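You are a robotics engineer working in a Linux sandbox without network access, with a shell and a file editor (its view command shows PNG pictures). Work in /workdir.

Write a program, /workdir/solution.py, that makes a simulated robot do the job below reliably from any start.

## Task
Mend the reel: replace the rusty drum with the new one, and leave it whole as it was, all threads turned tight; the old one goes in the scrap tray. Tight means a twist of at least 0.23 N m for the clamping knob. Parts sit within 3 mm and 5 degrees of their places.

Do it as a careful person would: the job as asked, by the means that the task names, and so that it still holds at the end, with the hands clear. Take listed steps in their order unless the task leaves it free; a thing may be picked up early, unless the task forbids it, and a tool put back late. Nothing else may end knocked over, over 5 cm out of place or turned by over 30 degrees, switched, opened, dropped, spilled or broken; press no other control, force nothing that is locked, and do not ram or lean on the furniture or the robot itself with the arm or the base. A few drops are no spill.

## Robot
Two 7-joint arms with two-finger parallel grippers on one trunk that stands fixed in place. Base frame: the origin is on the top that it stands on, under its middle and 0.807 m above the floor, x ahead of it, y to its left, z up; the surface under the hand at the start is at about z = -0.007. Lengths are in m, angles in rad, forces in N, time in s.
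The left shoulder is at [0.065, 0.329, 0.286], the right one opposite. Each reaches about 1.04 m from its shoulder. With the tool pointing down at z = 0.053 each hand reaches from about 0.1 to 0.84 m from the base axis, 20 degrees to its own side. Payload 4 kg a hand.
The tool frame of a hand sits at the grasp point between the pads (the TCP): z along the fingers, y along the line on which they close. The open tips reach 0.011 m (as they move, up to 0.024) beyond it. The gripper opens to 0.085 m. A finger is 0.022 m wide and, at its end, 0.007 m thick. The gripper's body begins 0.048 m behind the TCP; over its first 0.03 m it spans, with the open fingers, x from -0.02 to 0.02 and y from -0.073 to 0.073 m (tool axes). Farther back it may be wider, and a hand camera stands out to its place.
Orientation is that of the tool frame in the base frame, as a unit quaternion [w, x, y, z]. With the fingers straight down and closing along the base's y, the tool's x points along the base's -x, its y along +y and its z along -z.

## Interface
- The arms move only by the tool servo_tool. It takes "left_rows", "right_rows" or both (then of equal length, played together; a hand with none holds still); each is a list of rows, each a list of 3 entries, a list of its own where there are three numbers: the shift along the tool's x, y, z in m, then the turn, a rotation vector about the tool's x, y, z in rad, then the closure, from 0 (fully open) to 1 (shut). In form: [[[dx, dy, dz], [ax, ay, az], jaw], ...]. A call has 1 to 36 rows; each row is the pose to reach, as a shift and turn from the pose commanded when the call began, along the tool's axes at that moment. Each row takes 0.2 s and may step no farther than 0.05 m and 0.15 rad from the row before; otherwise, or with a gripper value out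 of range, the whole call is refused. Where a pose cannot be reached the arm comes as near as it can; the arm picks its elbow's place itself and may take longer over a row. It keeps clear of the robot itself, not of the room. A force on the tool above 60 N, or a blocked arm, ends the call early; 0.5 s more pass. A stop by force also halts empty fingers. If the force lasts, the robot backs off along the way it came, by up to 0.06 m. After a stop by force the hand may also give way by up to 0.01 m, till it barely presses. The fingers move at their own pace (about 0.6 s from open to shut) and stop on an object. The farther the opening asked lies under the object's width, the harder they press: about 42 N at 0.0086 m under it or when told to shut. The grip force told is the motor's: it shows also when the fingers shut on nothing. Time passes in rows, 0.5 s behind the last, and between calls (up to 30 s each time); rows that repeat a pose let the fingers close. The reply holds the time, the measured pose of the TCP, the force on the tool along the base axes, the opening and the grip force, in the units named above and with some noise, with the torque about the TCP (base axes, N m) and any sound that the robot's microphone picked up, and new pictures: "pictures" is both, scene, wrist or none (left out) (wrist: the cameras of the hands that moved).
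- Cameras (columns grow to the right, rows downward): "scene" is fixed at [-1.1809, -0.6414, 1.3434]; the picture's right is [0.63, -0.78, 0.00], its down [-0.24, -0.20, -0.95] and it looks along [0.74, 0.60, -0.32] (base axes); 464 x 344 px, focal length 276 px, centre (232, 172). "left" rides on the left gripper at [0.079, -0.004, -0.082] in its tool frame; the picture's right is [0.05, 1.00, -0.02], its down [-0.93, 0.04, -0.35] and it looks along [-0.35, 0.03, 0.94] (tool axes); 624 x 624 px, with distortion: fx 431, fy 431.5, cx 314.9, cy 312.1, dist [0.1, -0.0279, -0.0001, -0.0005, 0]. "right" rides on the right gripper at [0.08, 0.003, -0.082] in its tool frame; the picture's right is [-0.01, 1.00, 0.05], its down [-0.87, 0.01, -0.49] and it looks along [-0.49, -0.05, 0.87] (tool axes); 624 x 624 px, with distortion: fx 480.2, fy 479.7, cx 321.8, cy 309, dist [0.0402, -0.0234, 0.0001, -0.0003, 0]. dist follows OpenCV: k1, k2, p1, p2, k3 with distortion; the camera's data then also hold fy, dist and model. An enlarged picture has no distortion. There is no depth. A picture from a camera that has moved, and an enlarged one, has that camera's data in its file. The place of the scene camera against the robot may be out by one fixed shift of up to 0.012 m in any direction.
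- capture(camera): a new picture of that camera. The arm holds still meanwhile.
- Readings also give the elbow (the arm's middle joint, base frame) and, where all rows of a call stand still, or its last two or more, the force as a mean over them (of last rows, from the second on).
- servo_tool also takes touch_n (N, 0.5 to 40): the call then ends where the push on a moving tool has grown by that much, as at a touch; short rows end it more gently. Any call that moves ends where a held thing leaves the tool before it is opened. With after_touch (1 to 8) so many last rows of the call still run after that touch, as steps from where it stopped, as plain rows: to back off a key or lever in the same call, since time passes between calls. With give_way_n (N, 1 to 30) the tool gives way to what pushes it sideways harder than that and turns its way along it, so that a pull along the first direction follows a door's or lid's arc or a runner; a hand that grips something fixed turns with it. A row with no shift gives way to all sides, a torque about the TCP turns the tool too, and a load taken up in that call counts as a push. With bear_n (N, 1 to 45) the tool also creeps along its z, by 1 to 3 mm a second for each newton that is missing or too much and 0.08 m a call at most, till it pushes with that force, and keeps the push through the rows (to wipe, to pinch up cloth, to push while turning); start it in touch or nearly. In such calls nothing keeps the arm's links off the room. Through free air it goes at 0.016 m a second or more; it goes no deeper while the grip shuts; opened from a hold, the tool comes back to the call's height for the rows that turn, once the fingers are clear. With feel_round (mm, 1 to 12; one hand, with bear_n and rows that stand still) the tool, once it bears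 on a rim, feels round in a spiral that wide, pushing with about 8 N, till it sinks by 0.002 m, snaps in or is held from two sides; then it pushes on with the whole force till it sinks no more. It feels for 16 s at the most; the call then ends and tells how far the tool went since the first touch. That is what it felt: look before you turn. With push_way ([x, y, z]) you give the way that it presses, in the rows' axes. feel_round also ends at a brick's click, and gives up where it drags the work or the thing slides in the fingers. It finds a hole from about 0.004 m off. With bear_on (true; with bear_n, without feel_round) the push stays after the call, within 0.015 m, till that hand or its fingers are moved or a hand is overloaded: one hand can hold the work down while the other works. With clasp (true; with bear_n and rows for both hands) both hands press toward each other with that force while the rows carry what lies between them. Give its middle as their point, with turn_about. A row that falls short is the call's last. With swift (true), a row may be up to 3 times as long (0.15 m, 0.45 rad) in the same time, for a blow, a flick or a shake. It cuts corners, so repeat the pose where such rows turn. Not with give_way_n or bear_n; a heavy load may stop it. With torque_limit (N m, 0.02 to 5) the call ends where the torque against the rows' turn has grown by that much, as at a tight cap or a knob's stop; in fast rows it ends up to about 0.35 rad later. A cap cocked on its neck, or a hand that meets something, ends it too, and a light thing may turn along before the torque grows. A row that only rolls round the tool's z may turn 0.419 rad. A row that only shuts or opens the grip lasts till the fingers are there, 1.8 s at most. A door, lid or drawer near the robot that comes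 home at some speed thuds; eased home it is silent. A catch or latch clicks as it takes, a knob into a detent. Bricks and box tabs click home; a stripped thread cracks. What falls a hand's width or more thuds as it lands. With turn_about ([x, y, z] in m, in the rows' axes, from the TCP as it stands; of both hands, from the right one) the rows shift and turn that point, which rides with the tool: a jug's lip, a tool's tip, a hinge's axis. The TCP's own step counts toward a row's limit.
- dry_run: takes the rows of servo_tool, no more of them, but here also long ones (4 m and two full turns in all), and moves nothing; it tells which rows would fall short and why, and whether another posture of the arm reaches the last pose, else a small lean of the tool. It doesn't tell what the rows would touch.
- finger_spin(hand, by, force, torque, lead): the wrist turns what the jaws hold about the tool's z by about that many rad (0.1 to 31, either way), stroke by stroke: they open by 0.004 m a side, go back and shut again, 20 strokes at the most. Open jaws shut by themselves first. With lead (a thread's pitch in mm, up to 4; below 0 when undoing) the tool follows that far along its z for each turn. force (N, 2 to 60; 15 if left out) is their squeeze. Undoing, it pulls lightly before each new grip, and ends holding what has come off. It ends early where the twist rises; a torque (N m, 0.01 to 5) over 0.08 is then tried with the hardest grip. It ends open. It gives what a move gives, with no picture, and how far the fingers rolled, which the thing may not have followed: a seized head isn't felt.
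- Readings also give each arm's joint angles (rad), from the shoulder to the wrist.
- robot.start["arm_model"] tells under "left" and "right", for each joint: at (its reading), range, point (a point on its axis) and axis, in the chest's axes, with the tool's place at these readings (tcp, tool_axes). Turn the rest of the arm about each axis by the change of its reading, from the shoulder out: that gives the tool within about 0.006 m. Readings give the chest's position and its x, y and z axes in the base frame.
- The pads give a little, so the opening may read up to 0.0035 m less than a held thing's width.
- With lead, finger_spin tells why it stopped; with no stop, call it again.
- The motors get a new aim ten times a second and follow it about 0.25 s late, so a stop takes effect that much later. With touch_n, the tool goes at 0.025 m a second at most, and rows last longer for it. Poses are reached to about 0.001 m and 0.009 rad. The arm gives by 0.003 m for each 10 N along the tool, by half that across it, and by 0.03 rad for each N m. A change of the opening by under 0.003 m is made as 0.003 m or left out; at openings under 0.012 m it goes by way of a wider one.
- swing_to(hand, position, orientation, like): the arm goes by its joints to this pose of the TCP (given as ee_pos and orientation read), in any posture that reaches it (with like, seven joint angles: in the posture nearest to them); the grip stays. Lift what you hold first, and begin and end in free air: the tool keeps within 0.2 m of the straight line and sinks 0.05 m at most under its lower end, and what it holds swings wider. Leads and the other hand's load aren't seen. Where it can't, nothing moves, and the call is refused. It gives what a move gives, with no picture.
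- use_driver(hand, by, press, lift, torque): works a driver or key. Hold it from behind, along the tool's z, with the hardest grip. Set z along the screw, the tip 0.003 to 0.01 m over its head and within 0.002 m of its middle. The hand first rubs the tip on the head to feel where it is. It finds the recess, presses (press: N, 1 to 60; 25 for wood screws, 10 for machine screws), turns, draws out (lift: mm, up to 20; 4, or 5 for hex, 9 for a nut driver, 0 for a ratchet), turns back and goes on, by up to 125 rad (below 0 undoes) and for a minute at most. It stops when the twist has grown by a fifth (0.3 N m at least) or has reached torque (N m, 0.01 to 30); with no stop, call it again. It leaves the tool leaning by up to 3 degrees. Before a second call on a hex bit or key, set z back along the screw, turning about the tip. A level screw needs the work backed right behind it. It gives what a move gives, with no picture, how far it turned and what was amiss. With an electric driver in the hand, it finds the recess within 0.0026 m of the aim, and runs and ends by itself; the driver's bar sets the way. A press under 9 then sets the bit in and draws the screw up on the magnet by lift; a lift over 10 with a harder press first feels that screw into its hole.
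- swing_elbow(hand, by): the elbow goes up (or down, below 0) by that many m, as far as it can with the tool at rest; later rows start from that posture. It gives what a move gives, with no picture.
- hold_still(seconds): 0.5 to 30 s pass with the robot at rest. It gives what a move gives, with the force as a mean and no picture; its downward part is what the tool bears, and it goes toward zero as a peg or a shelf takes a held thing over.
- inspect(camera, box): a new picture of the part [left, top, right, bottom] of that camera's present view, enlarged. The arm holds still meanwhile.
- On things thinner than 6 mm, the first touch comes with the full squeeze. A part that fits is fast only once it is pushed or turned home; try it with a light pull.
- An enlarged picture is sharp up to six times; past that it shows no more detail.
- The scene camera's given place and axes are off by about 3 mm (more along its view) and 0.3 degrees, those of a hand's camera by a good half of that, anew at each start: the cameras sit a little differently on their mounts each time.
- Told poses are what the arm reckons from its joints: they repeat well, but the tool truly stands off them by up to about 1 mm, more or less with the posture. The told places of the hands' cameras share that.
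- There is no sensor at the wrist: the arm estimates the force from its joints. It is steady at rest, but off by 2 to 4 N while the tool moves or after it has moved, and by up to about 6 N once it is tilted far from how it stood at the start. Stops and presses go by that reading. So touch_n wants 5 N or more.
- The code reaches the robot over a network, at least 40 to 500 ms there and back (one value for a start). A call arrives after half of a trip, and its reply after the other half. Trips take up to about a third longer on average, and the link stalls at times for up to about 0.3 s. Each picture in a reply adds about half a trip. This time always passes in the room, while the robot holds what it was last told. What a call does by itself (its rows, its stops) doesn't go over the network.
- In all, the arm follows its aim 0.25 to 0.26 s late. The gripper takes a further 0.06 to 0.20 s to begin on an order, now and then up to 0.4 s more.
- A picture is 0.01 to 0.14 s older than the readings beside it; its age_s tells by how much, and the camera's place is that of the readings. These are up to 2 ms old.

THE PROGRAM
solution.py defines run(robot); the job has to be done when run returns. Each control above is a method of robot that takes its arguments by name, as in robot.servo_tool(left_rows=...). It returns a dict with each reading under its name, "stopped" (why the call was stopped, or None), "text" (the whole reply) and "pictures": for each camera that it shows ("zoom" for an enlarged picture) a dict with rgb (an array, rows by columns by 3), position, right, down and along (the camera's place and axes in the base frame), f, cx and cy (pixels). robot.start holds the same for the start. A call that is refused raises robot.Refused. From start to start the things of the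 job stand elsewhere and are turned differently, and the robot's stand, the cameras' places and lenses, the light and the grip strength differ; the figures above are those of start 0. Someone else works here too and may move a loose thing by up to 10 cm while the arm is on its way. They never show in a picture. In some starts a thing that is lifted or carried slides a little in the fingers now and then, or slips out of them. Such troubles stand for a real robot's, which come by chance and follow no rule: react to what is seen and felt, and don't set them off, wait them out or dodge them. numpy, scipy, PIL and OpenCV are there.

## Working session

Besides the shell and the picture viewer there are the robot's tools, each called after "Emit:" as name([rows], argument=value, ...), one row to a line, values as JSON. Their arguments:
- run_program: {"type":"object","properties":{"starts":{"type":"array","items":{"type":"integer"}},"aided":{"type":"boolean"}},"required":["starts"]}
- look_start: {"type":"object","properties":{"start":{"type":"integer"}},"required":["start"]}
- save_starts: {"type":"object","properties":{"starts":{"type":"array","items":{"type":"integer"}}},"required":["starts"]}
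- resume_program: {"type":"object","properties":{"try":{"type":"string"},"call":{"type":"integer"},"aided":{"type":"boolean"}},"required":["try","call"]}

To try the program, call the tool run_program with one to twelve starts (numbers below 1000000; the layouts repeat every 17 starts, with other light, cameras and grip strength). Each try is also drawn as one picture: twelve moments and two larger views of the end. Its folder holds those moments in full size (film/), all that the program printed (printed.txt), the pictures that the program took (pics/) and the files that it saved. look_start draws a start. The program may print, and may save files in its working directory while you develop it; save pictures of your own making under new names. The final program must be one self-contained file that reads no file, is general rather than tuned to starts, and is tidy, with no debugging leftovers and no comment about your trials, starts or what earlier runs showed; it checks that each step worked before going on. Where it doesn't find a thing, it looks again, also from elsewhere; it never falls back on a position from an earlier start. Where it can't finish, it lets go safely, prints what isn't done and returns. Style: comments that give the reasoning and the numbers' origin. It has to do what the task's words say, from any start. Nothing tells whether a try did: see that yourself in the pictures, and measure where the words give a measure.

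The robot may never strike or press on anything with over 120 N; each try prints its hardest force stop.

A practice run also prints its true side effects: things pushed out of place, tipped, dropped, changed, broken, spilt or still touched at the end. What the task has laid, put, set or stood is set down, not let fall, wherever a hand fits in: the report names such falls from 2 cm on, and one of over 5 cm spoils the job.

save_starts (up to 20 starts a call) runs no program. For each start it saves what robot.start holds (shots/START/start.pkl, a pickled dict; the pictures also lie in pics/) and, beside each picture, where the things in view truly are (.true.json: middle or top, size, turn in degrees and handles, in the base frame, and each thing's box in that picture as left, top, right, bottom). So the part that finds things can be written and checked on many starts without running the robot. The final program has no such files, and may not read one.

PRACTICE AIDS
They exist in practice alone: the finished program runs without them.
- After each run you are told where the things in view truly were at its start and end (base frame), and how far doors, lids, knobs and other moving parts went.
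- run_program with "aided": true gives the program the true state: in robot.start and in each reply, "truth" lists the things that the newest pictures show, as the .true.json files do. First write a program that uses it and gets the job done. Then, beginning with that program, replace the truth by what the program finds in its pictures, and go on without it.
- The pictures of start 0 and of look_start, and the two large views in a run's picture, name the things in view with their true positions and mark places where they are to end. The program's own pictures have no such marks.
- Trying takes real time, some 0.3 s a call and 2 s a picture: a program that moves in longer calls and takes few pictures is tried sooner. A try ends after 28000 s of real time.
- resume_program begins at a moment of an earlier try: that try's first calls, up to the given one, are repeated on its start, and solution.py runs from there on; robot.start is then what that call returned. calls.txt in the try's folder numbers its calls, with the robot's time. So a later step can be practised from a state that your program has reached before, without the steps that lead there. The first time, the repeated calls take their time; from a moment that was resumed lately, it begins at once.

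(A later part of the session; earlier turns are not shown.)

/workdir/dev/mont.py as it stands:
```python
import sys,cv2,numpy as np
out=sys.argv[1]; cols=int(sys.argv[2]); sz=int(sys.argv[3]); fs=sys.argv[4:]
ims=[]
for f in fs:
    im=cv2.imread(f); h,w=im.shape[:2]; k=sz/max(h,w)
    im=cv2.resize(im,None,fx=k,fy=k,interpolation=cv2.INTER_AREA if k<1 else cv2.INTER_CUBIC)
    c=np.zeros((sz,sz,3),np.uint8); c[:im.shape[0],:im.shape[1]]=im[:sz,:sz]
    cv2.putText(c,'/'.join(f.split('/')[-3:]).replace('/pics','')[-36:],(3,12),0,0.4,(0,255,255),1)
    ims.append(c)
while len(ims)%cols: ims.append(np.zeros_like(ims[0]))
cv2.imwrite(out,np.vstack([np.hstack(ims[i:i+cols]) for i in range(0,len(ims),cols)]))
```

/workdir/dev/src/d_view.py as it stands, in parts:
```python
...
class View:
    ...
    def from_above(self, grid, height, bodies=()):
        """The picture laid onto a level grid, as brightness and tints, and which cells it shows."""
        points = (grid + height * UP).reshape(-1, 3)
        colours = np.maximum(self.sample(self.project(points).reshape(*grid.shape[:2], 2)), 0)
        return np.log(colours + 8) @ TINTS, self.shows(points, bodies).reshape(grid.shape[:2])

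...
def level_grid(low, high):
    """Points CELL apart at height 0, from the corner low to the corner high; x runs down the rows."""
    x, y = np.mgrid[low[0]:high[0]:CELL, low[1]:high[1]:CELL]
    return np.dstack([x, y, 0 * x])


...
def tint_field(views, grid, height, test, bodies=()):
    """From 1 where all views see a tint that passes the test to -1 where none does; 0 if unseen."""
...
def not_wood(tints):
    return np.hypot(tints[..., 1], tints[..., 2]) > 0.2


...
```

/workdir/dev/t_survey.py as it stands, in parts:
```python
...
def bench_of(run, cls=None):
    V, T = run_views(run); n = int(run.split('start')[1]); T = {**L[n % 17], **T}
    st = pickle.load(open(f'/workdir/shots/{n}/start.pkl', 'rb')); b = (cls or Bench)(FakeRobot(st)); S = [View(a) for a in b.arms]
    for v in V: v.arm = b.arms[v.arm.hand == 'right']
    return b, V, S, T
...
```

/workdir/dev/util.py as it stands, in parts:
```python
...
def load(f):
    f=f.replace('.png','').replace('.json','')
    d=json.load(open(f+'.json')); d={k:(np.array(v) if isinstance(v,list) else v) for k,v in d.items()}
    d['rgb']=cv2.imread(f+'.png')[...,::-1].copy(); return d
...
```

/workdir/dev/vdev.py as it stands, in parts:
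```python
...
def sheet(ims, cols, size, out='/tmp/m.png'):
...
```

```bash
cd /workdir && cat dev/src/e_bench.py dev/c1.py dev/hook.py dev/vdev.py dev/t_survey.py
```

```text
# ---------------------------------------------------------------- what stands where

# How a part is gripped: across what width, with the fingertips how high over its foot, and from
# how many sides; and how high its foot is on the frame.
Kind = collections.namedtuple("Kind", "shape width tips sides seat")
ROUND = 24
PARTS = {"knob": Kind(KNOB, 0.03, 0.004, 8, 0.055),
         "plate": Kind(PLATE, 0.0472, -0.007, 2, POST_TOP),
         "spool": Kind(SPOOL, 0.0286, 0.0228, ROUND, 0.019),
         "rusty drum": Kind(DRUM, 0.0516, 0.0025, ROUND, BASE_TOP),
         "new drum": Kind(DRUM, 0.0516, 0.0025, ROUND, BASE_TOP)}
# The open jaws are this much wider than the part that they come for.
JAW_ROOM = 0.014
# Heights over the bench: of the empty hand, whose camera then sees all of the reel, and of the
# foot of a carried part, which then clears the axle.
HOVER, CARRY = 0.13, 0.087
# Right fits bear out half of the edges or more, chance fits on clutter about a third at most.
SEEN = 0.42
FEET = Body(Shape([(ring(0.055, 0.06, y, 12), -0.1, 0.35) for y in (-0.33, 0.33)]
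                  + [(ring(0.065, sides=12), -0.1, 1.0)], spacing=1), np.zeros(3), np.eye(3))


class Bench:
    """What is known of the things on the bench, how to find them, and where a hand has room."""

    def __init__(self, robot):
        self.arms = [Arm(robot, "left"), Arm(robot, "right")]
        self.things = {}
        self.top, self.scale = -0.005, 1.0
        self.grid = level_grid((0.06, -0.7), (0.56, 0.72))
        self.taken = np.zeros(self.grid.shape[:2], bool)

    def bodies(self, *but):
        return [body for name, body in self.things.items() if name not in but]

    def screens(self, *but):
        """The things that can hide a part; the tray is hollow and the riser is out of the way."""
        return self.bodies("tray", "riser", *but)

    def at_height(self, pos, height):
        return np.r_[pos[:2], self.top + height]

    def seat(self, name, height=None):
        """A part as it sits on the frame."""
        frame, kind = self.things["frame"], PARTS[name]
        return Body(kind.shape, frame.world((height or kind.seat) * UP), frame.rot, self.scale)

    def on_axle(self, name):
        return np.hypot(*self.things["frame"].local(self.things[name].pos)[:2]) < 0.0025

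    # ---- finding

    def read_survey(self, views):
        """Find everything in pictures from high up; tell whether all of it was there."""
        strip = (self.grid[..., 0] < 0.36) & (np.abs(self.grid[..., 1]) < 0.55)
        for arm in self.arms:
            seen = [view.from_above(self.grid, self.top) for view in views if view.arm is arm]
            arm.bench_tint = np.median(np.concatenate([tints[shown & strip] for tints, shown in seen]), 0)
        reel = best_match(fit(guess, views, [0.003, 0.003, 0.005, 0, 0, 0.03, 0.02], reaches=(10, 4))
                          for scale in (0.95, 0.98, 1.01, 1.04, 1.07)
                          for guess in guesses(REEL, views, self.grid, self.top, scale))
        if reel.match < SEEN:
            return False
        self.set_reel(reel)
        foreign = tint_field(views, self.grid, self.top, not_wood) >= 0
        self.taken = cv2.morphologyEx(foreign.astype(np.uint8), cv2.MORPH_OPEN, np.ones((5, 5))) > 0
        self.find_riser(views)
        return self.find_tray(views) and self.search("new drum", views) and self.find_board(views)

    def set_reel(self, reel):
        self.top, self.scale = reel.pos[2], reel.scale
        self.things["frame"] = Body(FRAME, reel.pos, reel.rot, reel.scale)
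        for name in ("rusty drum", "spool", "plate", "knob"):
            self.things[name] = self.seat(name)

    def find_riser(self, views):
        """The row of tall things at the back, by the foot of the leaflet: paper behind wood.

        The leaflet is 0.42 m wide and stands 0.135 m up, 0.035 m behind its riser's front.
        """
        patch = level_grid((-0.025, -0.21), (0.026, 0.21)).reshape(-1, 3)
        paper = tint_field(views, self.grid, self.top + 0.135, not_wood) * (self.grid[..., 0] > 0.33)
        _, place, yaw = best_places(paper, self.grid, patch, np.sign(patch[:, 0]), np.radians(range(-20, 21, 2)))[0]
        steps = Shape([(oblong(0.4, 2, 0.165), 0, 0.137), (oblong(0.4, 2, 0.2), 0, 0.2),
                       (oblong(0.4, 2, 0.24), 0, 0.4)], spacing=1)
        self.things["riser"] = Body(steps, self.at_height(place, 0), turn(yaw * UP))

    def find_tray(self, views):
        patch = level_grid((-0.075, -0.065), (0.076, 0.066)).reshape(-1, 3)
        field = tint_field(views, self.grid, self.top + 0.02, red, self.screens())
        score, place, yaw = best_places(field, self.grid, patch, 1, np.radians(range(0, 180, 6)))[0]
        if score > 0.55:
            self.things["tray"] = Body(TRAY, self.at_height(place, 0), turn(yaw * UP))
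        return score > 0.55

    def find_board(self, views):
        drum = self.things["new drum"].pos
        found = guesses(BOARD, views, level_grid(drum - 0.3, drum + 0.3), self.top, self.scale)
        board = best_match(fit(guess, views, [0.003, 0.003, 0, 0, 0, 0.02, 0.01], reaches=(10, 4)) for guess in found)
        self.things["board"] = board
        return board.match > SEEN

    def is_it(self, name, body, views):
        """Whether a fit is the thing. Of the drums, only the new one has a rim bluer than the bench."""
        if body.match < SEEN or body.shape not in (DRUM, KNOB):
            return body.match >= SEEN
        radius, height = (0.0242, 0.0155) if body.shape is DRUM else (0.01, 0.0172)
        skin = np.c_[ring(radius, sides=24), np.full(24, height)]
        tints = np.concatenate([view.tint_of(body, skin, self.screens(name)) for view in views])
        if not len(tints):
            return False
        light, _, yellow = np.median(tints, 0)
        return light < -0.4 if body.shape is KNOB else (yellow < -0.45) == (name == "new drum")

    def refit(self, name, views, body=None, slack=0.004):
        """Fit a thing near where it is thought to be, and note it if it is there.

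        One picture tells height and tilt less well than the rest, so these change only where
        that clearly fits better.
        """
        body = body or self.things[name]
        others = self.screens(name)
        spin = 0 if body.shape in (DRUM, SPOOL) else 0.06
        yaws = (-0.26, 0, 0.26) if body.shape is KNOB else (0,)
        starts = [body.changed(np.r_[0, 0, 0, yaw * UP, 0]) for yaw in yaws]
        found = best_match(fit(start, views, [slack, slack, 0, 0, 0, spin], others) for start in starts)
        if body.shape is not FRAME:
            loose = best_match(fit(start, views, [slack, slack, slack, 0.1, 0.1, spin], others, (24, 16, 8, 3))
                               for start in (body, found))
            if loose.match > found.match + 0.06:
                found = loose
        there = self.is_it(name, found, views)
        if there:
            self.things[name] = found
        return there

    def search(self, name, views):
        """Look all over the pictures for a thing, lying on the bench or on something."""
        shape = PARTS[name].shape if name in PARTS else FRAME
        others, last = self.screens(name), self.things.get(name)
        loose = 0 if shape is FRAME else 1
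        doubt = [0.004, 0.004, 0.006 * loose, 0.08 * loose, 0.08 * loose, 0 if shape in (DRUM, SPOOL) else 0.1]
        found = [fit(guess, views, doubt, others, (16, 10, 4)) for height in (0.004, 0.025, 0.05)[:1 + 2 * loose]
                 for guess in guesses(shape, views, self.grid, self.top + height * loose, self.scale, 3, others)]
        found = [body for body in found if self.is_it(name, body, views)]
        if found:
            body = self.things[name] = best_match(found)
            if last and abs(wrap(body.yaw - last.yaw)) > np.pi / 2:
                body.rot = body.rot @ turn(np.pi * UP)
        return bool(found)

    # ---- room for the hands

    def ease(self, arm, pos, rot, opening, but=()):
        """How easy a pose is: under 0 it is out of reach or hits something, at 1 there is room to spare."""
        ease = min(1, arm.reach(pos, rot))
        if ease < 0:
            return ease
        local = hand_shape(round(opening, 3)).points
        hand, links = pos + local @ rot.T, arm.links(pos, rot)
        # Only the fingers have to come close to things; the rest keeps 5 mm more away.
        spare = np.where(local[:, 2] < -0.025, 0.005, 0)
        gaps = [(hand[:, 2] - self.top + 0.01 - 4 * spare).min(), FEET.shape.distance(hand).min() - 0.012,
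                FEET.shape.distance(links[:18]).min() - LINK_RADIUS - 0.012]
        for body in self.bodies(*but):
            gaps += [(body.shape.distance(body.local(hand)) - spare).min(),
                     body.shape.distance(body.local(links)).min() - LINK_RADIUS]
        return min(ease, min(gaps) / 0.008)

    def grip_pose(self, name, body, heading, tilt):
        """The tool's pose for a grip on a part; heading and tilt count in the part's own axes."""
        kind = PARTS[name]
        rot = body.rot @ facing(heading, tilt)
        # The pads meet the part's axis 6 mm from their ends; tilted, their lower corners dip.
        middle = body.world((kind.tips + 0.006 + 0.011 * abs(np.sin(tilt))) * UP)
        return middle - (tip_reach(kind.width * self.scale) - 0.006) * rot[:, 2], rot

    def grip_ease(self, arm, name, pos, rot):
        """The ease of a grip, and of the place above it that the hand comes from."""
        opening = PARTS[name].width * self.scale + JAW_ROOM
        in_tray = TRAY.distance(self.things["tray"].local(self.at_height(pos, 0)[None]))[0] < -0.025
        but = (name, "board") + ("tray",) * bool(in_tray)
        # The fingertips end just over whatever the part lies on, so they are tried a little higher.
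        ease = self.ease(arm, pos + 0.005 * UP, rot, opening, but)
        if ease < 0:
            return ease
        return min(ease, arm.reach(pos, rot), self.ease(arm, self.at_height(pos, HOVER), rot, opening, but))

    def grips(self, arm, name, body, tilt):
        """(ease, heading) of the grips on a part with this tilt, the best first; less roll breaks ties."""
        rated = []
        for heading in np.arange(PARTS[name].sides) * 2 * np.pi / PARTS[name].sides:
            pose = self.grip_pose(name, body, heading, tilt)
            ease = self.grip_ease(arm, name, *pose)
            rated.append((ease * (1 - 0.02 * abs(arm.posture(*pose)[0][6])), heading))
        return sorted(rated, reverse=True)

    def free_spot(self, name, users):
        """(ease, body): where a part can stand on the bare bench for each (arm, tilt) of users."""
        cells = (self.grid + self.top * UP).reshape(-1, 3)
        room = cv2.distanceTransform((~self.taken).astype(np.uint8), cv2.DIST_L2, 5) * CELL
        for body in [FEET, *self.bodies(name)]:
            room = np.minimum(room, body.shape.distance(body.local(cells)).reshape(room.shape))
        # The knob is to carry the plate, which is hard to pick off a bare top, so it needs the plate's room.
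        long = name == "plate" or name == "knob" and self.on_axle("plate") and self.on_axle("rusty drum")
        circles = [(-0.05, 0.034), (0, 0.04), (0.05, 0.034)] if long else [(0, 0.048 if name == "spool" else 0.04)]
        spots = self.grid[::4, ::4].reshape(-1, 3)
        merit = -np.linalg.norm(spots - self.things["frame"].pos, axis=1) / 0.6
        for arm, tilt in users:
            out = np.linalg.norm((spots - arm.shoulder)[:, :2], axis=1)
            inside = np.minimum(out - 0.25, 0.71 - out) + HAND * abs(np.sin(tilt)) / 2
            merit += np.where(inside > 0, np.minimum(inside / 0.06, 0.5), -np.inf)
        yaws = np.radians(np.arange(0, 180, 15)) if long else [0.0]
        margins = np.array([np.min([self.cell_of(room, spots + along * level(yaw)) - radius
                                    for along, radius in circles], 0) for yaw in yaws])
        merits = np.where(margins > 0.002, merit + np.minimum(margins / 0.025, 1), -np.inf)
        best = (-1, None)
        for _ in range(25):
            way, spot = np.unravel_index(merits.argmax(), merits.shape)
            if merits[way, spot] == -np.inf or best[0] > 0.5:
                break
            merits[:, np.linalg.norm(spots - spots[spot], axis=1) < 0.02] = -np.inf
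            body = Body(PARTS[name].shape, self.at_height(spots[spot], 0), turn(yaws[way] * UP), self.scale)
            eases = [self.grips(arm, name, body, tilt)[0][0] for arm, tilt in users]
            if long and name == "knob":
                eases.append(self.grips(users[0][0], "plate", body.changed(np.r_[0.017 * UP, 0, 0, 0, 0]), 0)[0][0])
            if min(eases) > best[0]:
                best = (min(eases), body)
        return best

    def cell_of(self, field, places):
        cells = np.rint((places - self.grid[0, 0])[:, :2] / CELL).astype(int)
        return field[tuple(np.clip(cells, 0, np.array(field.shape) - 1).T)]

def run(robot):
    arms = [Arm(robot, h) for h in ('left', 'right')]
    def look(a): a.send([a.row()], pictures='wrist')
    for a in arms:
        out = a.pos - a.shoulder
        a.line(np.array([0.29, a.pos[1], 0.27]))
    for a in arms:
        a.follow(a.route(*a.lookout(1.15)))
    for a in arms:
        for o in (1.15, -1.15, -0.4, 0.4, 1.15):
            a.swing(*a.lookout(o))
            if o != 1.15 or a.seen if hasattr(a, 'seen') else False: look(a)
            a.seen = True
    T = robot.truth
    def options(p):
        o = []
        for a in arms:
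            d = np.linalg.norm((p - a.shoulder)[:2]); o.append((min(d - 0.22, 0.71 - d), a))
        return max(o, key=lambda x: x[0])[1]
    p = np.array(T['reel frame']['centre']); p[2] = 0.13; a = options(p); az = bearing(p - a.shoulder); print(a.hand, p)
    yaw = np.radians(T['reel frame']['yaw'])
    hs = sorted([wrap(yaw + k * np.pi / 2 - az) for k in range(4)])
    for h in hs:
        if (p + 0.11 * level(az + h))[0] > 0.42: continue
        a.travel(p, facing(az + np.clip(h, -2.4, 2.4))); look(a)
    a.travel(*a.lookout(1.15))
    p = np.array(T['new drum']['centre']); p[2] = 0.11; a = options(p); az = bearing(p - a.shoulder); print(a.hand, p)
    if np.linalg.norm((p - a.shoulder)[:2]) > 0.70: p -= 0.03 * level(az)
    a.travel(p, facing(az + 1.5 * a.side * -1)); look(a)
    a.travel(*a.lookout(1.15))


# ================= development hook (not part of the final program)
import pickle as _pickle, traceback as _tb
class _Log:
    def __init__(s, robot): s._r = robot; s.start = robot.start; s.Refused = robot.Refused; s.log = []; s.n = 0; s.truth = {}; s._t(robot.start)
    def _t(s, r):
        t = r.get('truth') or []
        for x in t: s.truth[x['name']] = x
    def __getattr__(s, name):
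        def call(**kw):
            s.n += 1
            try: r = getattr(s._r, name)(**kw)
            except Exception as e:
                print(f'  [{s.n}] REFUSED', name, e); raise
            s._t(r)
            d = {k: v for k, v in r.items() if k != 'pictures'}; d['call'] = (s.n, name, kw)
            d['pictures'] = {c: {k: v for k, v in p.items() if k != 'rgb'} for c, p in (r.get('pictures') or {}).items()}
            s.log.append(d)
            ex = [l for l in r['text'].split('\n') if not l.startswith(('t:', 'left_', 'right_', 'chest', 'head', 'left joints', 'right joints', 'stops so')) and "row's line" not in l and l.strip()]
            if ex and not d['pictures']: print(f'  [{s.n}]', ex)
            return r
        return call
_run = run
def run(robot):
    global LOG
    LOG = _Log(robot)
    try: _run(LOG)
    except Exception: print(_tb.format_exc())
    finally:
        _pickle.dump(LOG.log, open('log.pkl', 'wb')); print('calls', LOG.n, 'pictures', sum(len(d['pictures']) for d in LOG.log))
import sys, glob, json, pickle, types, os
src = ''.join(open(f).read() for f in sorted(glob.glob('/workdir/dev/src/*.py')))
open('/tmp/sol_all.py','w').write(src)
exec(compile(src, '/tmp/sol_all.py', 'exec'))
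np.set_printoptions(precision=4, suppress=True, linewidth=200)
class FakeRobot:
    def __init__(s, start): s.start = start
def old_views(run, names, start=1):
    st = pickle.load(open(f'/workdir/shots/{start}/start.pkl', 'rb')); a = Arm(FakeRobot(st), 'right')
    p0 = st['pictures']['right']; ax0 = np.array([p0[k] for k in ('right', 'down', 'along')]).T
    M = a.rot.T @ ax0; t = a.rot.T @ (np.array(p0['position']) - a.pos); out = []
    for n in names:
        w = 0.085
        if isinstance(n, tuple): n, w = n
        f = glob.glob(f'/workdir/runs/{run}/pics/{n:03d}_*.png')[0]; p = json.load(open(f[:-4] + '.json')); p['rgb'] = cv2.imread(f)[..., ::-1].copy()
        ax = np.array([p[k] for k in ('right', 'down', 'along')]).T
        a.rot = ax @ M.T; a.pos = np.array(p['position']) - a.rot @ t; a.width = w; a.reply = {'pictures': {'right': p}}; v = View(a); v.name = str(n); out.append(v)
    return out
def run_views(run):
    d = f'/workdir/runs/{run}'; log = pickle.load(open(d + '/log.pkl', 'rb'))
    files = sorted([f for f in glob.glob(d + '/pics/*.png') if not os.path.basename(f).startswith('000')], key=lambda f: int(os.path.basename(f).split('_')[0]))
    rs = [r for r in log if r['pictures']]; files = files[len(files) - len(rs):]
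    first = [r for r in log if 'left_ee_pos' in r][0]
    arms = {h: Arm(FakeRobot(first), h) for h in ('left', 'right')}; out = []; T = {}
    for r, f in zip(rs, files):
        h = list(r['pictures'])[0]; assert h in f
        r['pictures'][h]['rgb'] = cv2.imread(f)[..., ::-1].copy(); arms[h].note(r); v = View(arms[h]); v.name = str(r['call'][0]); v.truth = {x['name']: x for x in r.get('truth') or []}; T.update(v.truth); out.append(v)
    return out, T
def draw(view, bodies, others=(), k=2, crop=True, hand=False):
    im = cv2.resize(np.ascontiguousarray(view.picture['rgb'][..., ::-1]), None, fx=k, fy=k, interpolation=cv2.INTER_CUBIC); allp = []
    im = (255 * (im / 255.) ** 0.8).astype(np.uint8)
    for b in bodies:
        pts, nrm, pix, clear = nearest(view, b, [o for o in list(bodies) + list(others) if o is not b], 2)
        if not len(pts): continue
        q = view.project(b.world(pts)); allp.append(q)
        for p, e, c in zip(q, pix, clear):
            good = c > 0.4 and np.linalg.norm(p - e) < 1.2
            cv2.circle(im, tuple(np.round(((p + 0.5) * k - 0.5) * 16).astype(int)), 16, (0, 255, 0) if good else (0, 0, 255), -1, cv2.LINE_AA, 4)
    if hand:
        for p in view.project(view.hand.world(Shape(view.hand.shape.solids, spacing=0.001).points)): cv2.circle(im, tuple(np.round((p + 0.5) * k).astype(int)), 1, (255, 255, 0), -1)
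    if crop and allp:
        q = np.concatenate(allp) * k; lo = np.maximum(q.min(0) - 30, 0).astype(int); hi = (q.max(0) + 30).astype(int); im = im[lo[1]:hi[1], lo[0]:hi[0]]
    im = im.copy(); cv2.putText(im, getattr(view, 'name', ''), (3, 14), 0, 0.55, (0, 255, 255), 1)
    return im
def sheet(ims, cols, size, out='/tmp/m.png'):
    size = (size, size) if np.isscalar(size) else size; cs = []
    for im in ims:
        if im.ndim == 2: im = np.dstack([im] * 3)
        k = min(size[0] / im.shape[1], size[1] / im.shape[0]); im = cv2.resize(im, None, fx=k, fy=k, interpolation=cv2.INTER_AREA if k < 1 else cv2.INTER_LINEAR)
        c = np.zeros((size[1], size[0], 3), np.uint8); c[:im.shape[0], :im.shape[1]] = im[:size[1], :size[0]]; cs.append(c)
    while len(cs) % cols: cs.append(cs[0] * 0)
    cv2.imwrite(out, np.vstack([np.hstack(cs[i:i + cols]) for i in range(0, len(cs), cols)]))

def nearest(view, b, others, reach):
    pts, nrm, clear, off = view.edges_near(b, others, reach)
    if not len(pts): return pts, nrm, nrm, clear
    best = np.arange(len(pts)), (clear * np.exp(-(off / reach) ** 2)).argmax(1)
    return pts, nrm, view.project(b.world(pts)) + off[best][:, None] * nrm, clear[best]
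from vdev import *
import time
L = pickle.load(open('/workdir/dev/layouts.pkl', 'rb'))
def bench_of(run, cls=None):
    V, T = run_views(run); n = int(run.split('start')[1]); T = {**L[n % 17], **T}
    st = pickle.load(open(f'/workdir/shots/{n}/start.pkl', 'rb')); b = (cls or Bench)(FakeRobot(st)); S = [View(a) for a in b.arms]
    for v in V: v.arm = b.arms[v.arm.hand == 'right']
    return b, V, S, T
def plan_pic(b, extra=(), pts=()):
    im = np.dstack([255 - b.taken * 60] * 3).astype(np.uint8); P = lambda p: np.rint((p - b.grid[0, 0])[:, 1::-1] / CELL).astype(np.int32)
    for body, col in [(x, (0, 0, 0)) for x in [FEET, *b.bodies()]] + list(extra):
        for o, _, _ in body.shape.solids: cv2.polylines(im, [P(body.world(np.c_[o, 0 * o[:, 0]]))], True, col, 1)
    for p, col in pts:
        for q in P(p): cv2.circle(im, tuple(map(int, q)), 1, col, -1)
    return im[::-1, ::-1].copy()
if __name__ == '__main__':
  ims = []
  for run in sys.argv[1:] or [os.path.basename(d) for d in sorted(glob.glob('/workdir/runs/02[01]_*'))]:
    t0 = time.time(); b, V, S, T = bench_of(run); ok = b.read_survey(V[:8] + S); t1 = time.time()
    def err(k, n, per=180): x = b.things[k]; return f"{k} {x.match:.2f}({1000*np.linalg.norm((x.pos - T[n]['centre'])[:2]):.0f},{wrap(np.degrees(x.yaw) - T[n]['yaw'], per):.0f})"
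    r = T['leaflet riser']; front = np.array(r['centre']) - 0.11 * level(np.radians(r['yaw'] + 90))
    o = [err('frame', 'reel frame'), err('new drum', 'new drum', 1e-3), err('board', 'reel parts board'), err('tray', 'scrap tray', 90), f"riser {1000*b.things['riser'].local(front)[0]:.0f} {np.degrees(b.things['riser'].yaw) - r['yaw'] - 90:.0f}"]
    pickle.dump(({k: (v.pos, v.rot, v.scale, v.shape.solids) for k, v in b.things.items()}, b.taken, b.top, b.scale), open(f'/tmp/bench_{run}.pkl', 'wb'))
    ex = []
    for a, col in zip(b.arms, ((255, 0, 0), (0, 0, 255))):
        keep = dict(b.things); e1, k = b.free_spot('knob', [(a, 0)]); e2 = -1
        if k: b.things['knob'] = k; b.things['plate'] = Body(PLATE, k.pos + 0.017 * UP, k.rot); e2, s = b.free_spot('spool', [(a, 0)]); ex += [(b.things['plate'], col)] + [(s, col)] * (s is not None)
        b.things = keep; o.append(f'{a.hand} {e1:.1f} {e2:.1f}')
    print(run[4:], ok, *o, f'{t1 - t0:.0f}s {time.time() - t1:.0f}s', flush=True)
    ims.append(plan_pic(b, ex)); cv2.putText(ims[-1], run[9:], (5, 240), 0, .7, (0, 128, 0), 2)
  sheet(ims, 3, (640, 226))
```

View /workdir/start0/pics/000_scene.png

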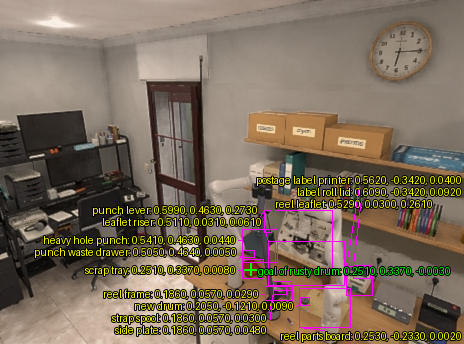

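```bash
cd /workdir && ls runs && ls runs/021_start18/pics && python3 - <<'E'
import pickle,numpy as np
L=pickle.load(open('dev/layouts.pkl','rb'))
print(list(L[0].keys()))
for k,v in L[0].items(): print(k, {a:(np.round(b,3).tolist() if not isinstance(b,(str,dict)) else b) for a,b in v.items() if a in('centre','size','yaw')})
for i in range(17):
    T=L[i]; print(i, *[f"{n[:9]} ({T[n]['centre'][0]:.2f},{T[n]['centre'][1]:.2f},{T[n]['yaw']:.0f})" for n in ('reel frame','new drum','reel parts board','scrap tray') if n in T])
E
```

```text
002_start9
004_start1
005_start9
006_start1
007_start1
008_start1
009_start1
010_start1
011_start1
012_start1
013_start1
014_start1
015_start1
016_start1
017_start1
018_start1
019_start1
020_start0
020_start14
021_start10
021_start11
021_start12
021_start13
021_start16
021_start18
021_start19
021_start3
021_start4
021_start5
021_start6
021_start9
000_left.json
000_left.png
000_right.json
000_right.png
000_scene.json
000_scene.png
012_left.json
012_left.png
014_left.json
014_left.png
017_left.json
017_left.png
019_left.json
019_left.png
025_right.json
025_right.png
027_right.json
027_right.png
030_right.json
030_right.png
032_right.json
032_right.png
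039_left.json
039_left.png
041_left.json
041_left.png
046_left.json
046_left.png
048_left.json
048_left.png
056_right.json
056_right.png
['reel frame', 'new drum', 'strap spool', 'side plate', 'reel scrap', 'reel leaflet', 'leaflet riser', 'punch lever', 'reel parts board', 'scrap tray', 'punch waste drawer', 'punch pins', 'heavy hole punch', 'label roll lid', 'postage label printer']
reel frame {'centre': [0.186, 0.057, 0.029], 'size': [0.167, 0.102, 0.071], 'yaw': -72.0}
new drum {'centre': [0.205, -0.121, 0.009], 'size': [0.053, 0.053, 0.016], 'yaw': 140.0}
strap spool {'centre': [0.186, 0.057, 0.03], 'size': [0.092, 0.092, 0.033], 'yaw': -72.0}
side plate {'centre': [0.186, 0.057, 0.048], 'size': [0.146, 0.049, 0.003], 'yaw': -72.0}
reel scrap {'size': [0.153, 0.128], 'yaw': -113.0}
reel leaflet {'centre': [0.529, 0.03, 0.261], 'size': [0.42, 0.193, 0.265], 'yaw': -90.0}
leaflet riser {'centre': [0.511, 0.031, 0.061], 'size': [0.5, 0.22, 0.135], 'yaw': -90.0}
punch lever {'centre': [0.599, 0.463, 0.273]}
reel parts board {'centre': [0.253, -0.233, 0.002], 'size': [0.246, 0.207, 0.018], 'yaw': -89.0}
scrap tray {'centre': [0.251, 0.337, 0.008], 'size': [0.159, 0.134, 0.029], 'yaw': -113.0}
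punch waste drawer {'centre': [0.505, 0.464, 0.005]}
punch pins {'centre': [0.609, 0.463, 0.068]}
heavy hole punch {'centre': [0.541, 0.463, 0.044], 'size': [0.321, 0.301, 0.101], 'yaw': -90.0}
label roll lid {'centre': [0.609, -0.342, 0.092]}
postage label printer {'centre': [0.562, -0.342, 0.04], 'size': [0.122, 0.207, 0.094], 'yaw': -90.0}
0 reel fram (0.19,0.06,-72) new drum (0.20,-0.12,140) reel part (0.25,-0.23,-89) scrap tra (0.25,0.34,-113)
1 reel fram (0.22,-0.05,-111) new drum (0.35,-0.24,124) reel part (0.34,-0.31,-106) scrap tra (0.28,0.23,-90)
2 reel fram (0.20,-0.03,-97) new drum (0.34,-0.35,-67) reel part (0.34,-0.35,-76) scrap tra (0.21,0.23,-102)
3 reel fram (0.39,0.25,-98) new drum (0.24,-0.01,14) reel part (0.26,-0.04,-94) scrap tra (0.33,0.50,-97)
4 reel fram (0.20,0.01,-78) new drum (0.23,-0.27,-144) reel part (0.28,-0.28,-108) scrap tra (0.26,0.30,-107)
5 reel fram (0.32,-0.04,-52) new drum (0.32,-0.30,56) reel part (0.28,-0.34,-85) scrap tra (0.23,0.20,-73)
6 reel fram (0.26,-0.07,-64) new drum (0.25,-0.35,-57) reel part (0.28,-0.33,-114) scrap tra (0.30,0.21,-104)
7 reel fram (0.27,0.27,-95) new drum (0.22,-0.06,120) reel part (0.29,-0.09,-96) scrap tra (0.33,0.51,-90)
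8 reel fram (0.18,-0.03,-88) new drum (0.22,-0.29,-170) reel part (0.25,-0.33,-78) scrap tra (0.30,0.21,-98)
9 reel fram (0.25,-0.04,-67) new drum (0.22,-0.32,-32) reel part (0.26,-0.34,-86) scrap tra (0.17,0.16,-87)
10 reel fram (0.31,0.29,-118) new drum (0.34,0.15,0) reel part (0.30,0.03,-89) scrap tra (0.18,0.50,-63)
11 reel fram (0.23,-0.02,-86) new drum (0.21,-0.38,-45) reel part (0.26,-0.38,-83) scrap tra (0.25,0.18,-113)
12 reel fram (0.25,-0.05,-55) new drum (0.25,-0.24,-163) reel part (0.24,-0.32,-105) scrap tra (0.24,0.25,-85)
13 reel fram (0.29,0.27,-135) new drum (0.27,-0.01,144) reel part (0.28,-0.06,-89) scrap tra (0.27,0.50,-91)
14 reel fram (0.23,0.35,-80) new drum (0.20,0.05,107) reel part (0.23,0.03,-58) scrap tra (0.28,0.55,-104)
15 reel fram (0.20,-0.04,-82) new drum (0.32,-0.27,-140) reel part (0.29,-0.29,-87) scrap tra (0.22,0.18,-119)
16 reel fram (0.25,0.22,-92) new drum (0.32,0.04,115) reel part (0.30,-0.04,-96) scrap tra (0.27,0.44,-97)
```

```bash
cd /workdir && python3 dev/mont.py /tmp/m.png 3 520 runs/021_start18/pics/{012_left,014_left,039_left,041_left,056_right,000_right}.png
```

```text
(no output)
```

View /tmp/m.png

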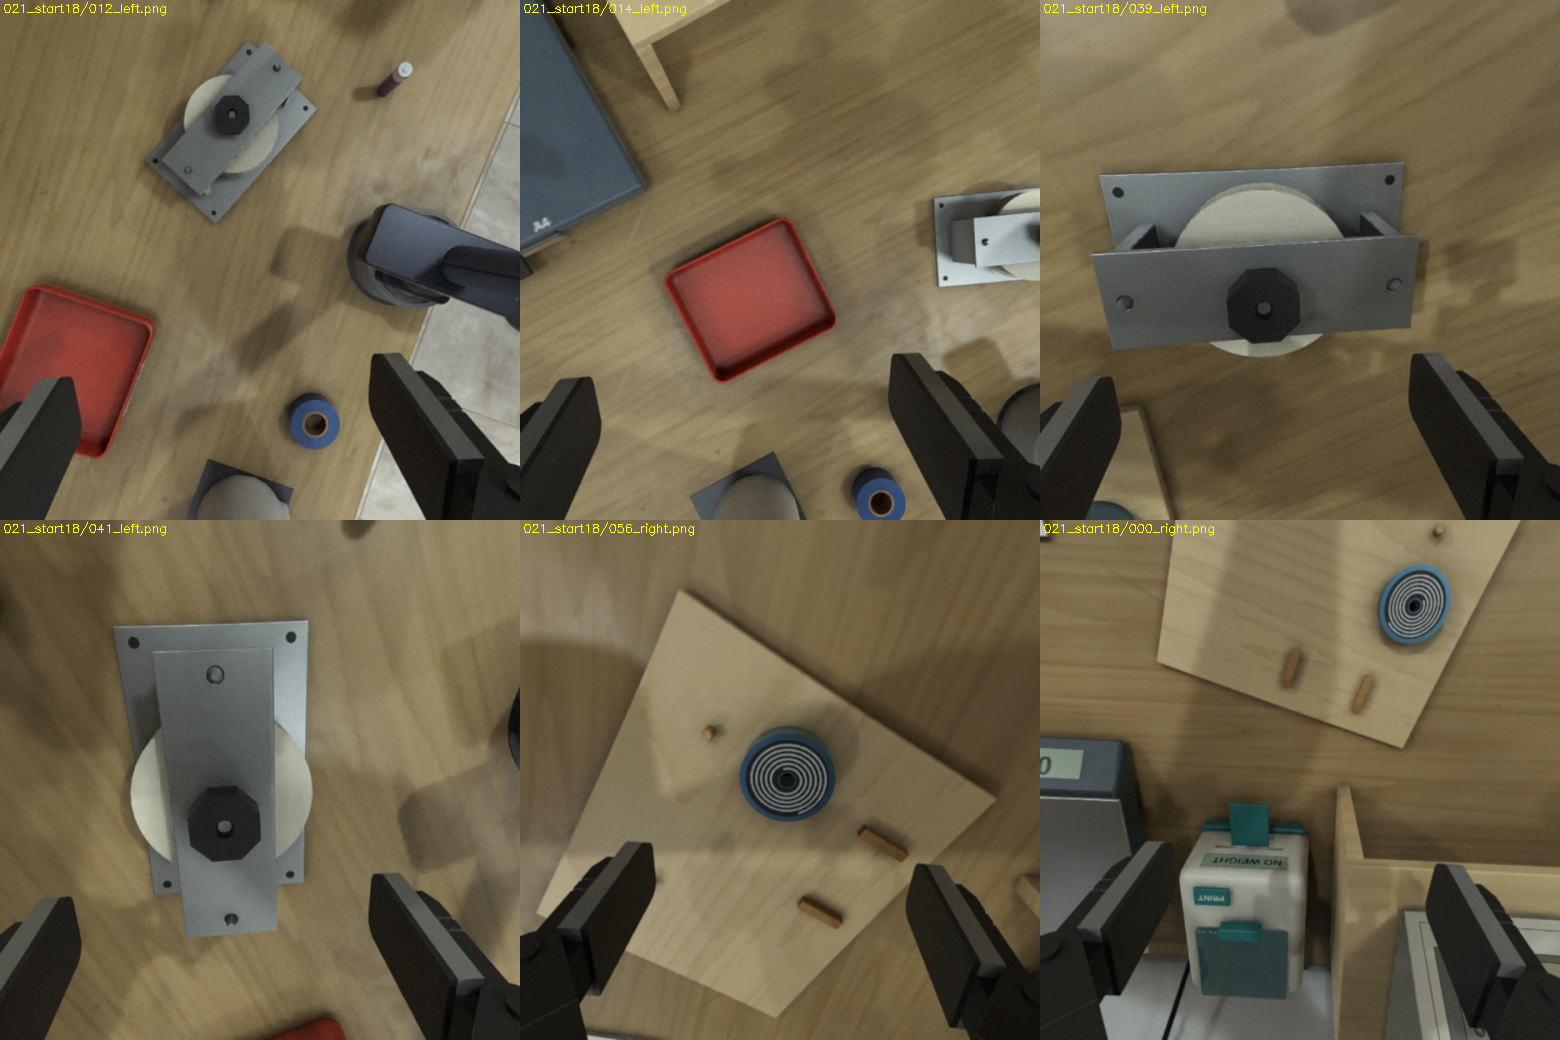

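```bash
cd /workdir && python3 - <<'E'
import pickle,numpy as np
L=pickle.load(open('dev/layouts.pkl','rb'))
skip=('reel','new drum','strap','side plate','punch','leaflet','scrap','label roll')
for i in range(17):
    T=L[i]; print(i, *[f"{n[:14]}({v['centre'][0]:.2f},{v['centre'][1]:.2f} h{v['size'][2]:.2f})" for n,v in T.items() if 'centre' in v and 'size' in v and len(v['size'])==3 and not n.startswith(skip) and v['centre'][0]<0.5], f"riser {T['leaflet riser']['centre'][0]-0.11:.2f}")
print(L[0]['new drum'])
E
ls shots | wc -l; cat runs/021_start18/printed.txt | head; tail -3 runs/021_start18/calls.txt | cut -c1-200
```

```text
0 riser 0.40
1 clamping knob(0.22,-0.05 h0.02) alkaline batte(0.08,-0.16 h0.01) riser 0.51
2 clamping knob(0.20,-0.03 h0.02) alkaline batte(0.03,-0.20 h0.01) riser 0.46
3 clamping knob(0.39,0.25 h0.02) riser 0.47
4 riser 0.48
5 clamping knob(0.32,-0.04 h0.02) riser 0.45
6 riser 0.48
7 clamping knob(0.27,0.27 h0.02) alkaline batte(0.10,0.12 h0.01) riser 0.47
8 clamping knob(0.18,-0.03 h0.02) riser 0.43
9 clamping knob(0.25,-0.04 h0.02) heavy hole pun(0.50,0.36 h0.10) riser 0.42
10 clamping knob(0.31,0.29 h0.02) riser 0.42
11 clamping knob(0.23,-0.02 h0.02) riser 0.47
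12 clamping knob(0.25,-0.05 h0.02) riser 0.42
13 riser 0.48
14 riser 0.48
15 clamping knob(0.20,-0.04 h0.02) heavy hole pun(0.48,0.36 h0.10) riser 0.44
16 clamping knob(0.25,0.22 h0.02) riser 0.44
{'name': 'new drum', 'centre': [0.205, -0.121, 0.009], 'size': [0.053, 0.053, 0.016], 'yaw': 140.0, 'tilt': 0, 'foot_top_z': [0.001, 0.017], 'box': [309, 296, 317, 304]}
30
left [ 0.217 -0.054  0.13 ]
right [ 0.355 -0.241  0.11 ]
calls 41 pictures 13
39 124.7 s swing_to
40 125.6 s servo_tool
41 132.1 s servo_tool
```

```bash
cd /workdir/dev && cat > /tmp/t.py <<'E'
from t_survey import *
ims=[]
for run in ['021_start18','020_start0','021_start3','021_start10','021_start9','021_start13']:
    b,V,S,T=bench_of(run); views=V[:8]+S
    strip = (b.grid[..., 0] < 0.36) & (np.abs(b.grid[..., 1]) < 0.55)
    for arm in b.arms:
        seen = [view.from_above(b.grid, b.top) for view in views if view.arm is arm]
        arm.bench_tint = np.median(np.concatenate([tints[shown & strip] for tints, shown in seen]), 0)
    g=level_grid((0.3,-0.5),(0.64,0.5))
    for test in (not_wood, lambda t: not_wood(t)&(t[...,0]>-0.3)):
        f=tint_field(views,g,b.top+0.135,test); ims.append(((f[::-1,::-1]+1)*127).astype(np.uint8))
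sheet(ims,4,(400,140))
E
PYTHONPATH=. python3 /tmp/t.py
```

```text
Traceback (most recent call last):
  File "/tmp/t.py", line 1, in <module>
    from t_survey import *
  File "/workdir/dev/t_survey.py", line 1, in <module>
    from vdev import *
  File "/workdir/dev/vdev.py", line 4, in <module>
    exec(compile(src, '/tmp/sol_all.py', 'exec'))
    ~~~~^^^^^^^^^^^^^^^^^^^^^^^^^^^^^^^^^^^^^^^^^
  File "/tmp/sol_all.py", line 6, in <module>
    import cv2
ModuleNotFoundError: No module named 'cv2'
```

View /tmp/m.png

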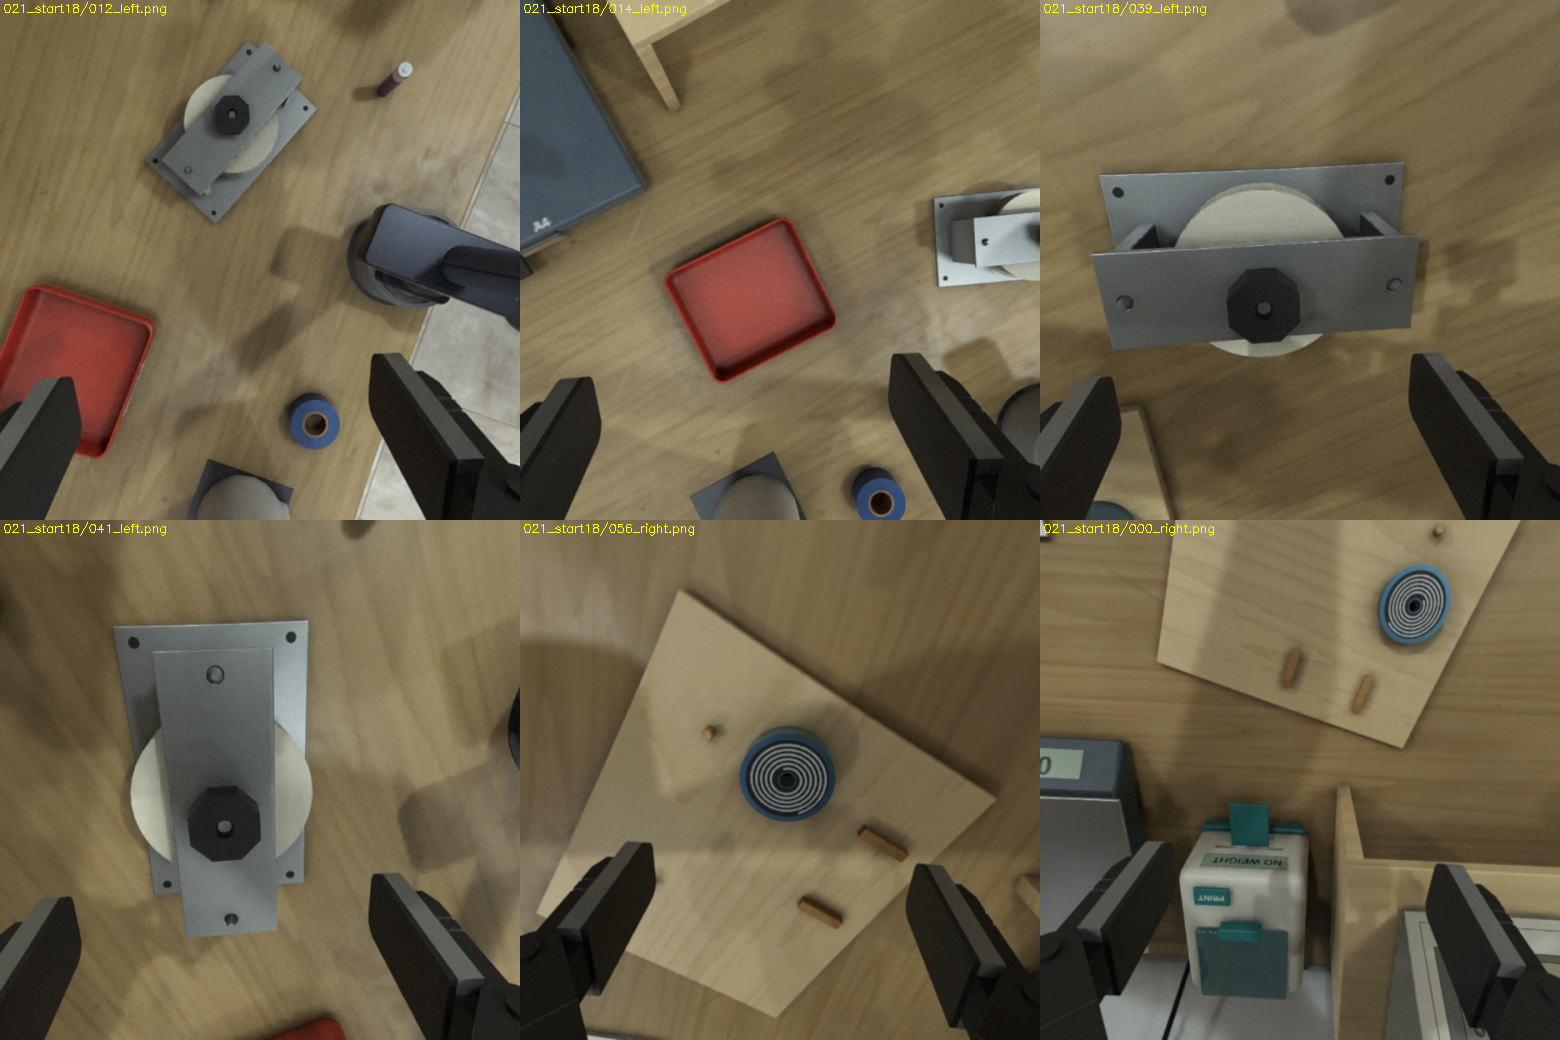

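```bash
cd /workdir/dev && cp /tmp/t.py t.py && python3 t.py && echo ok
```

```text
ok
```

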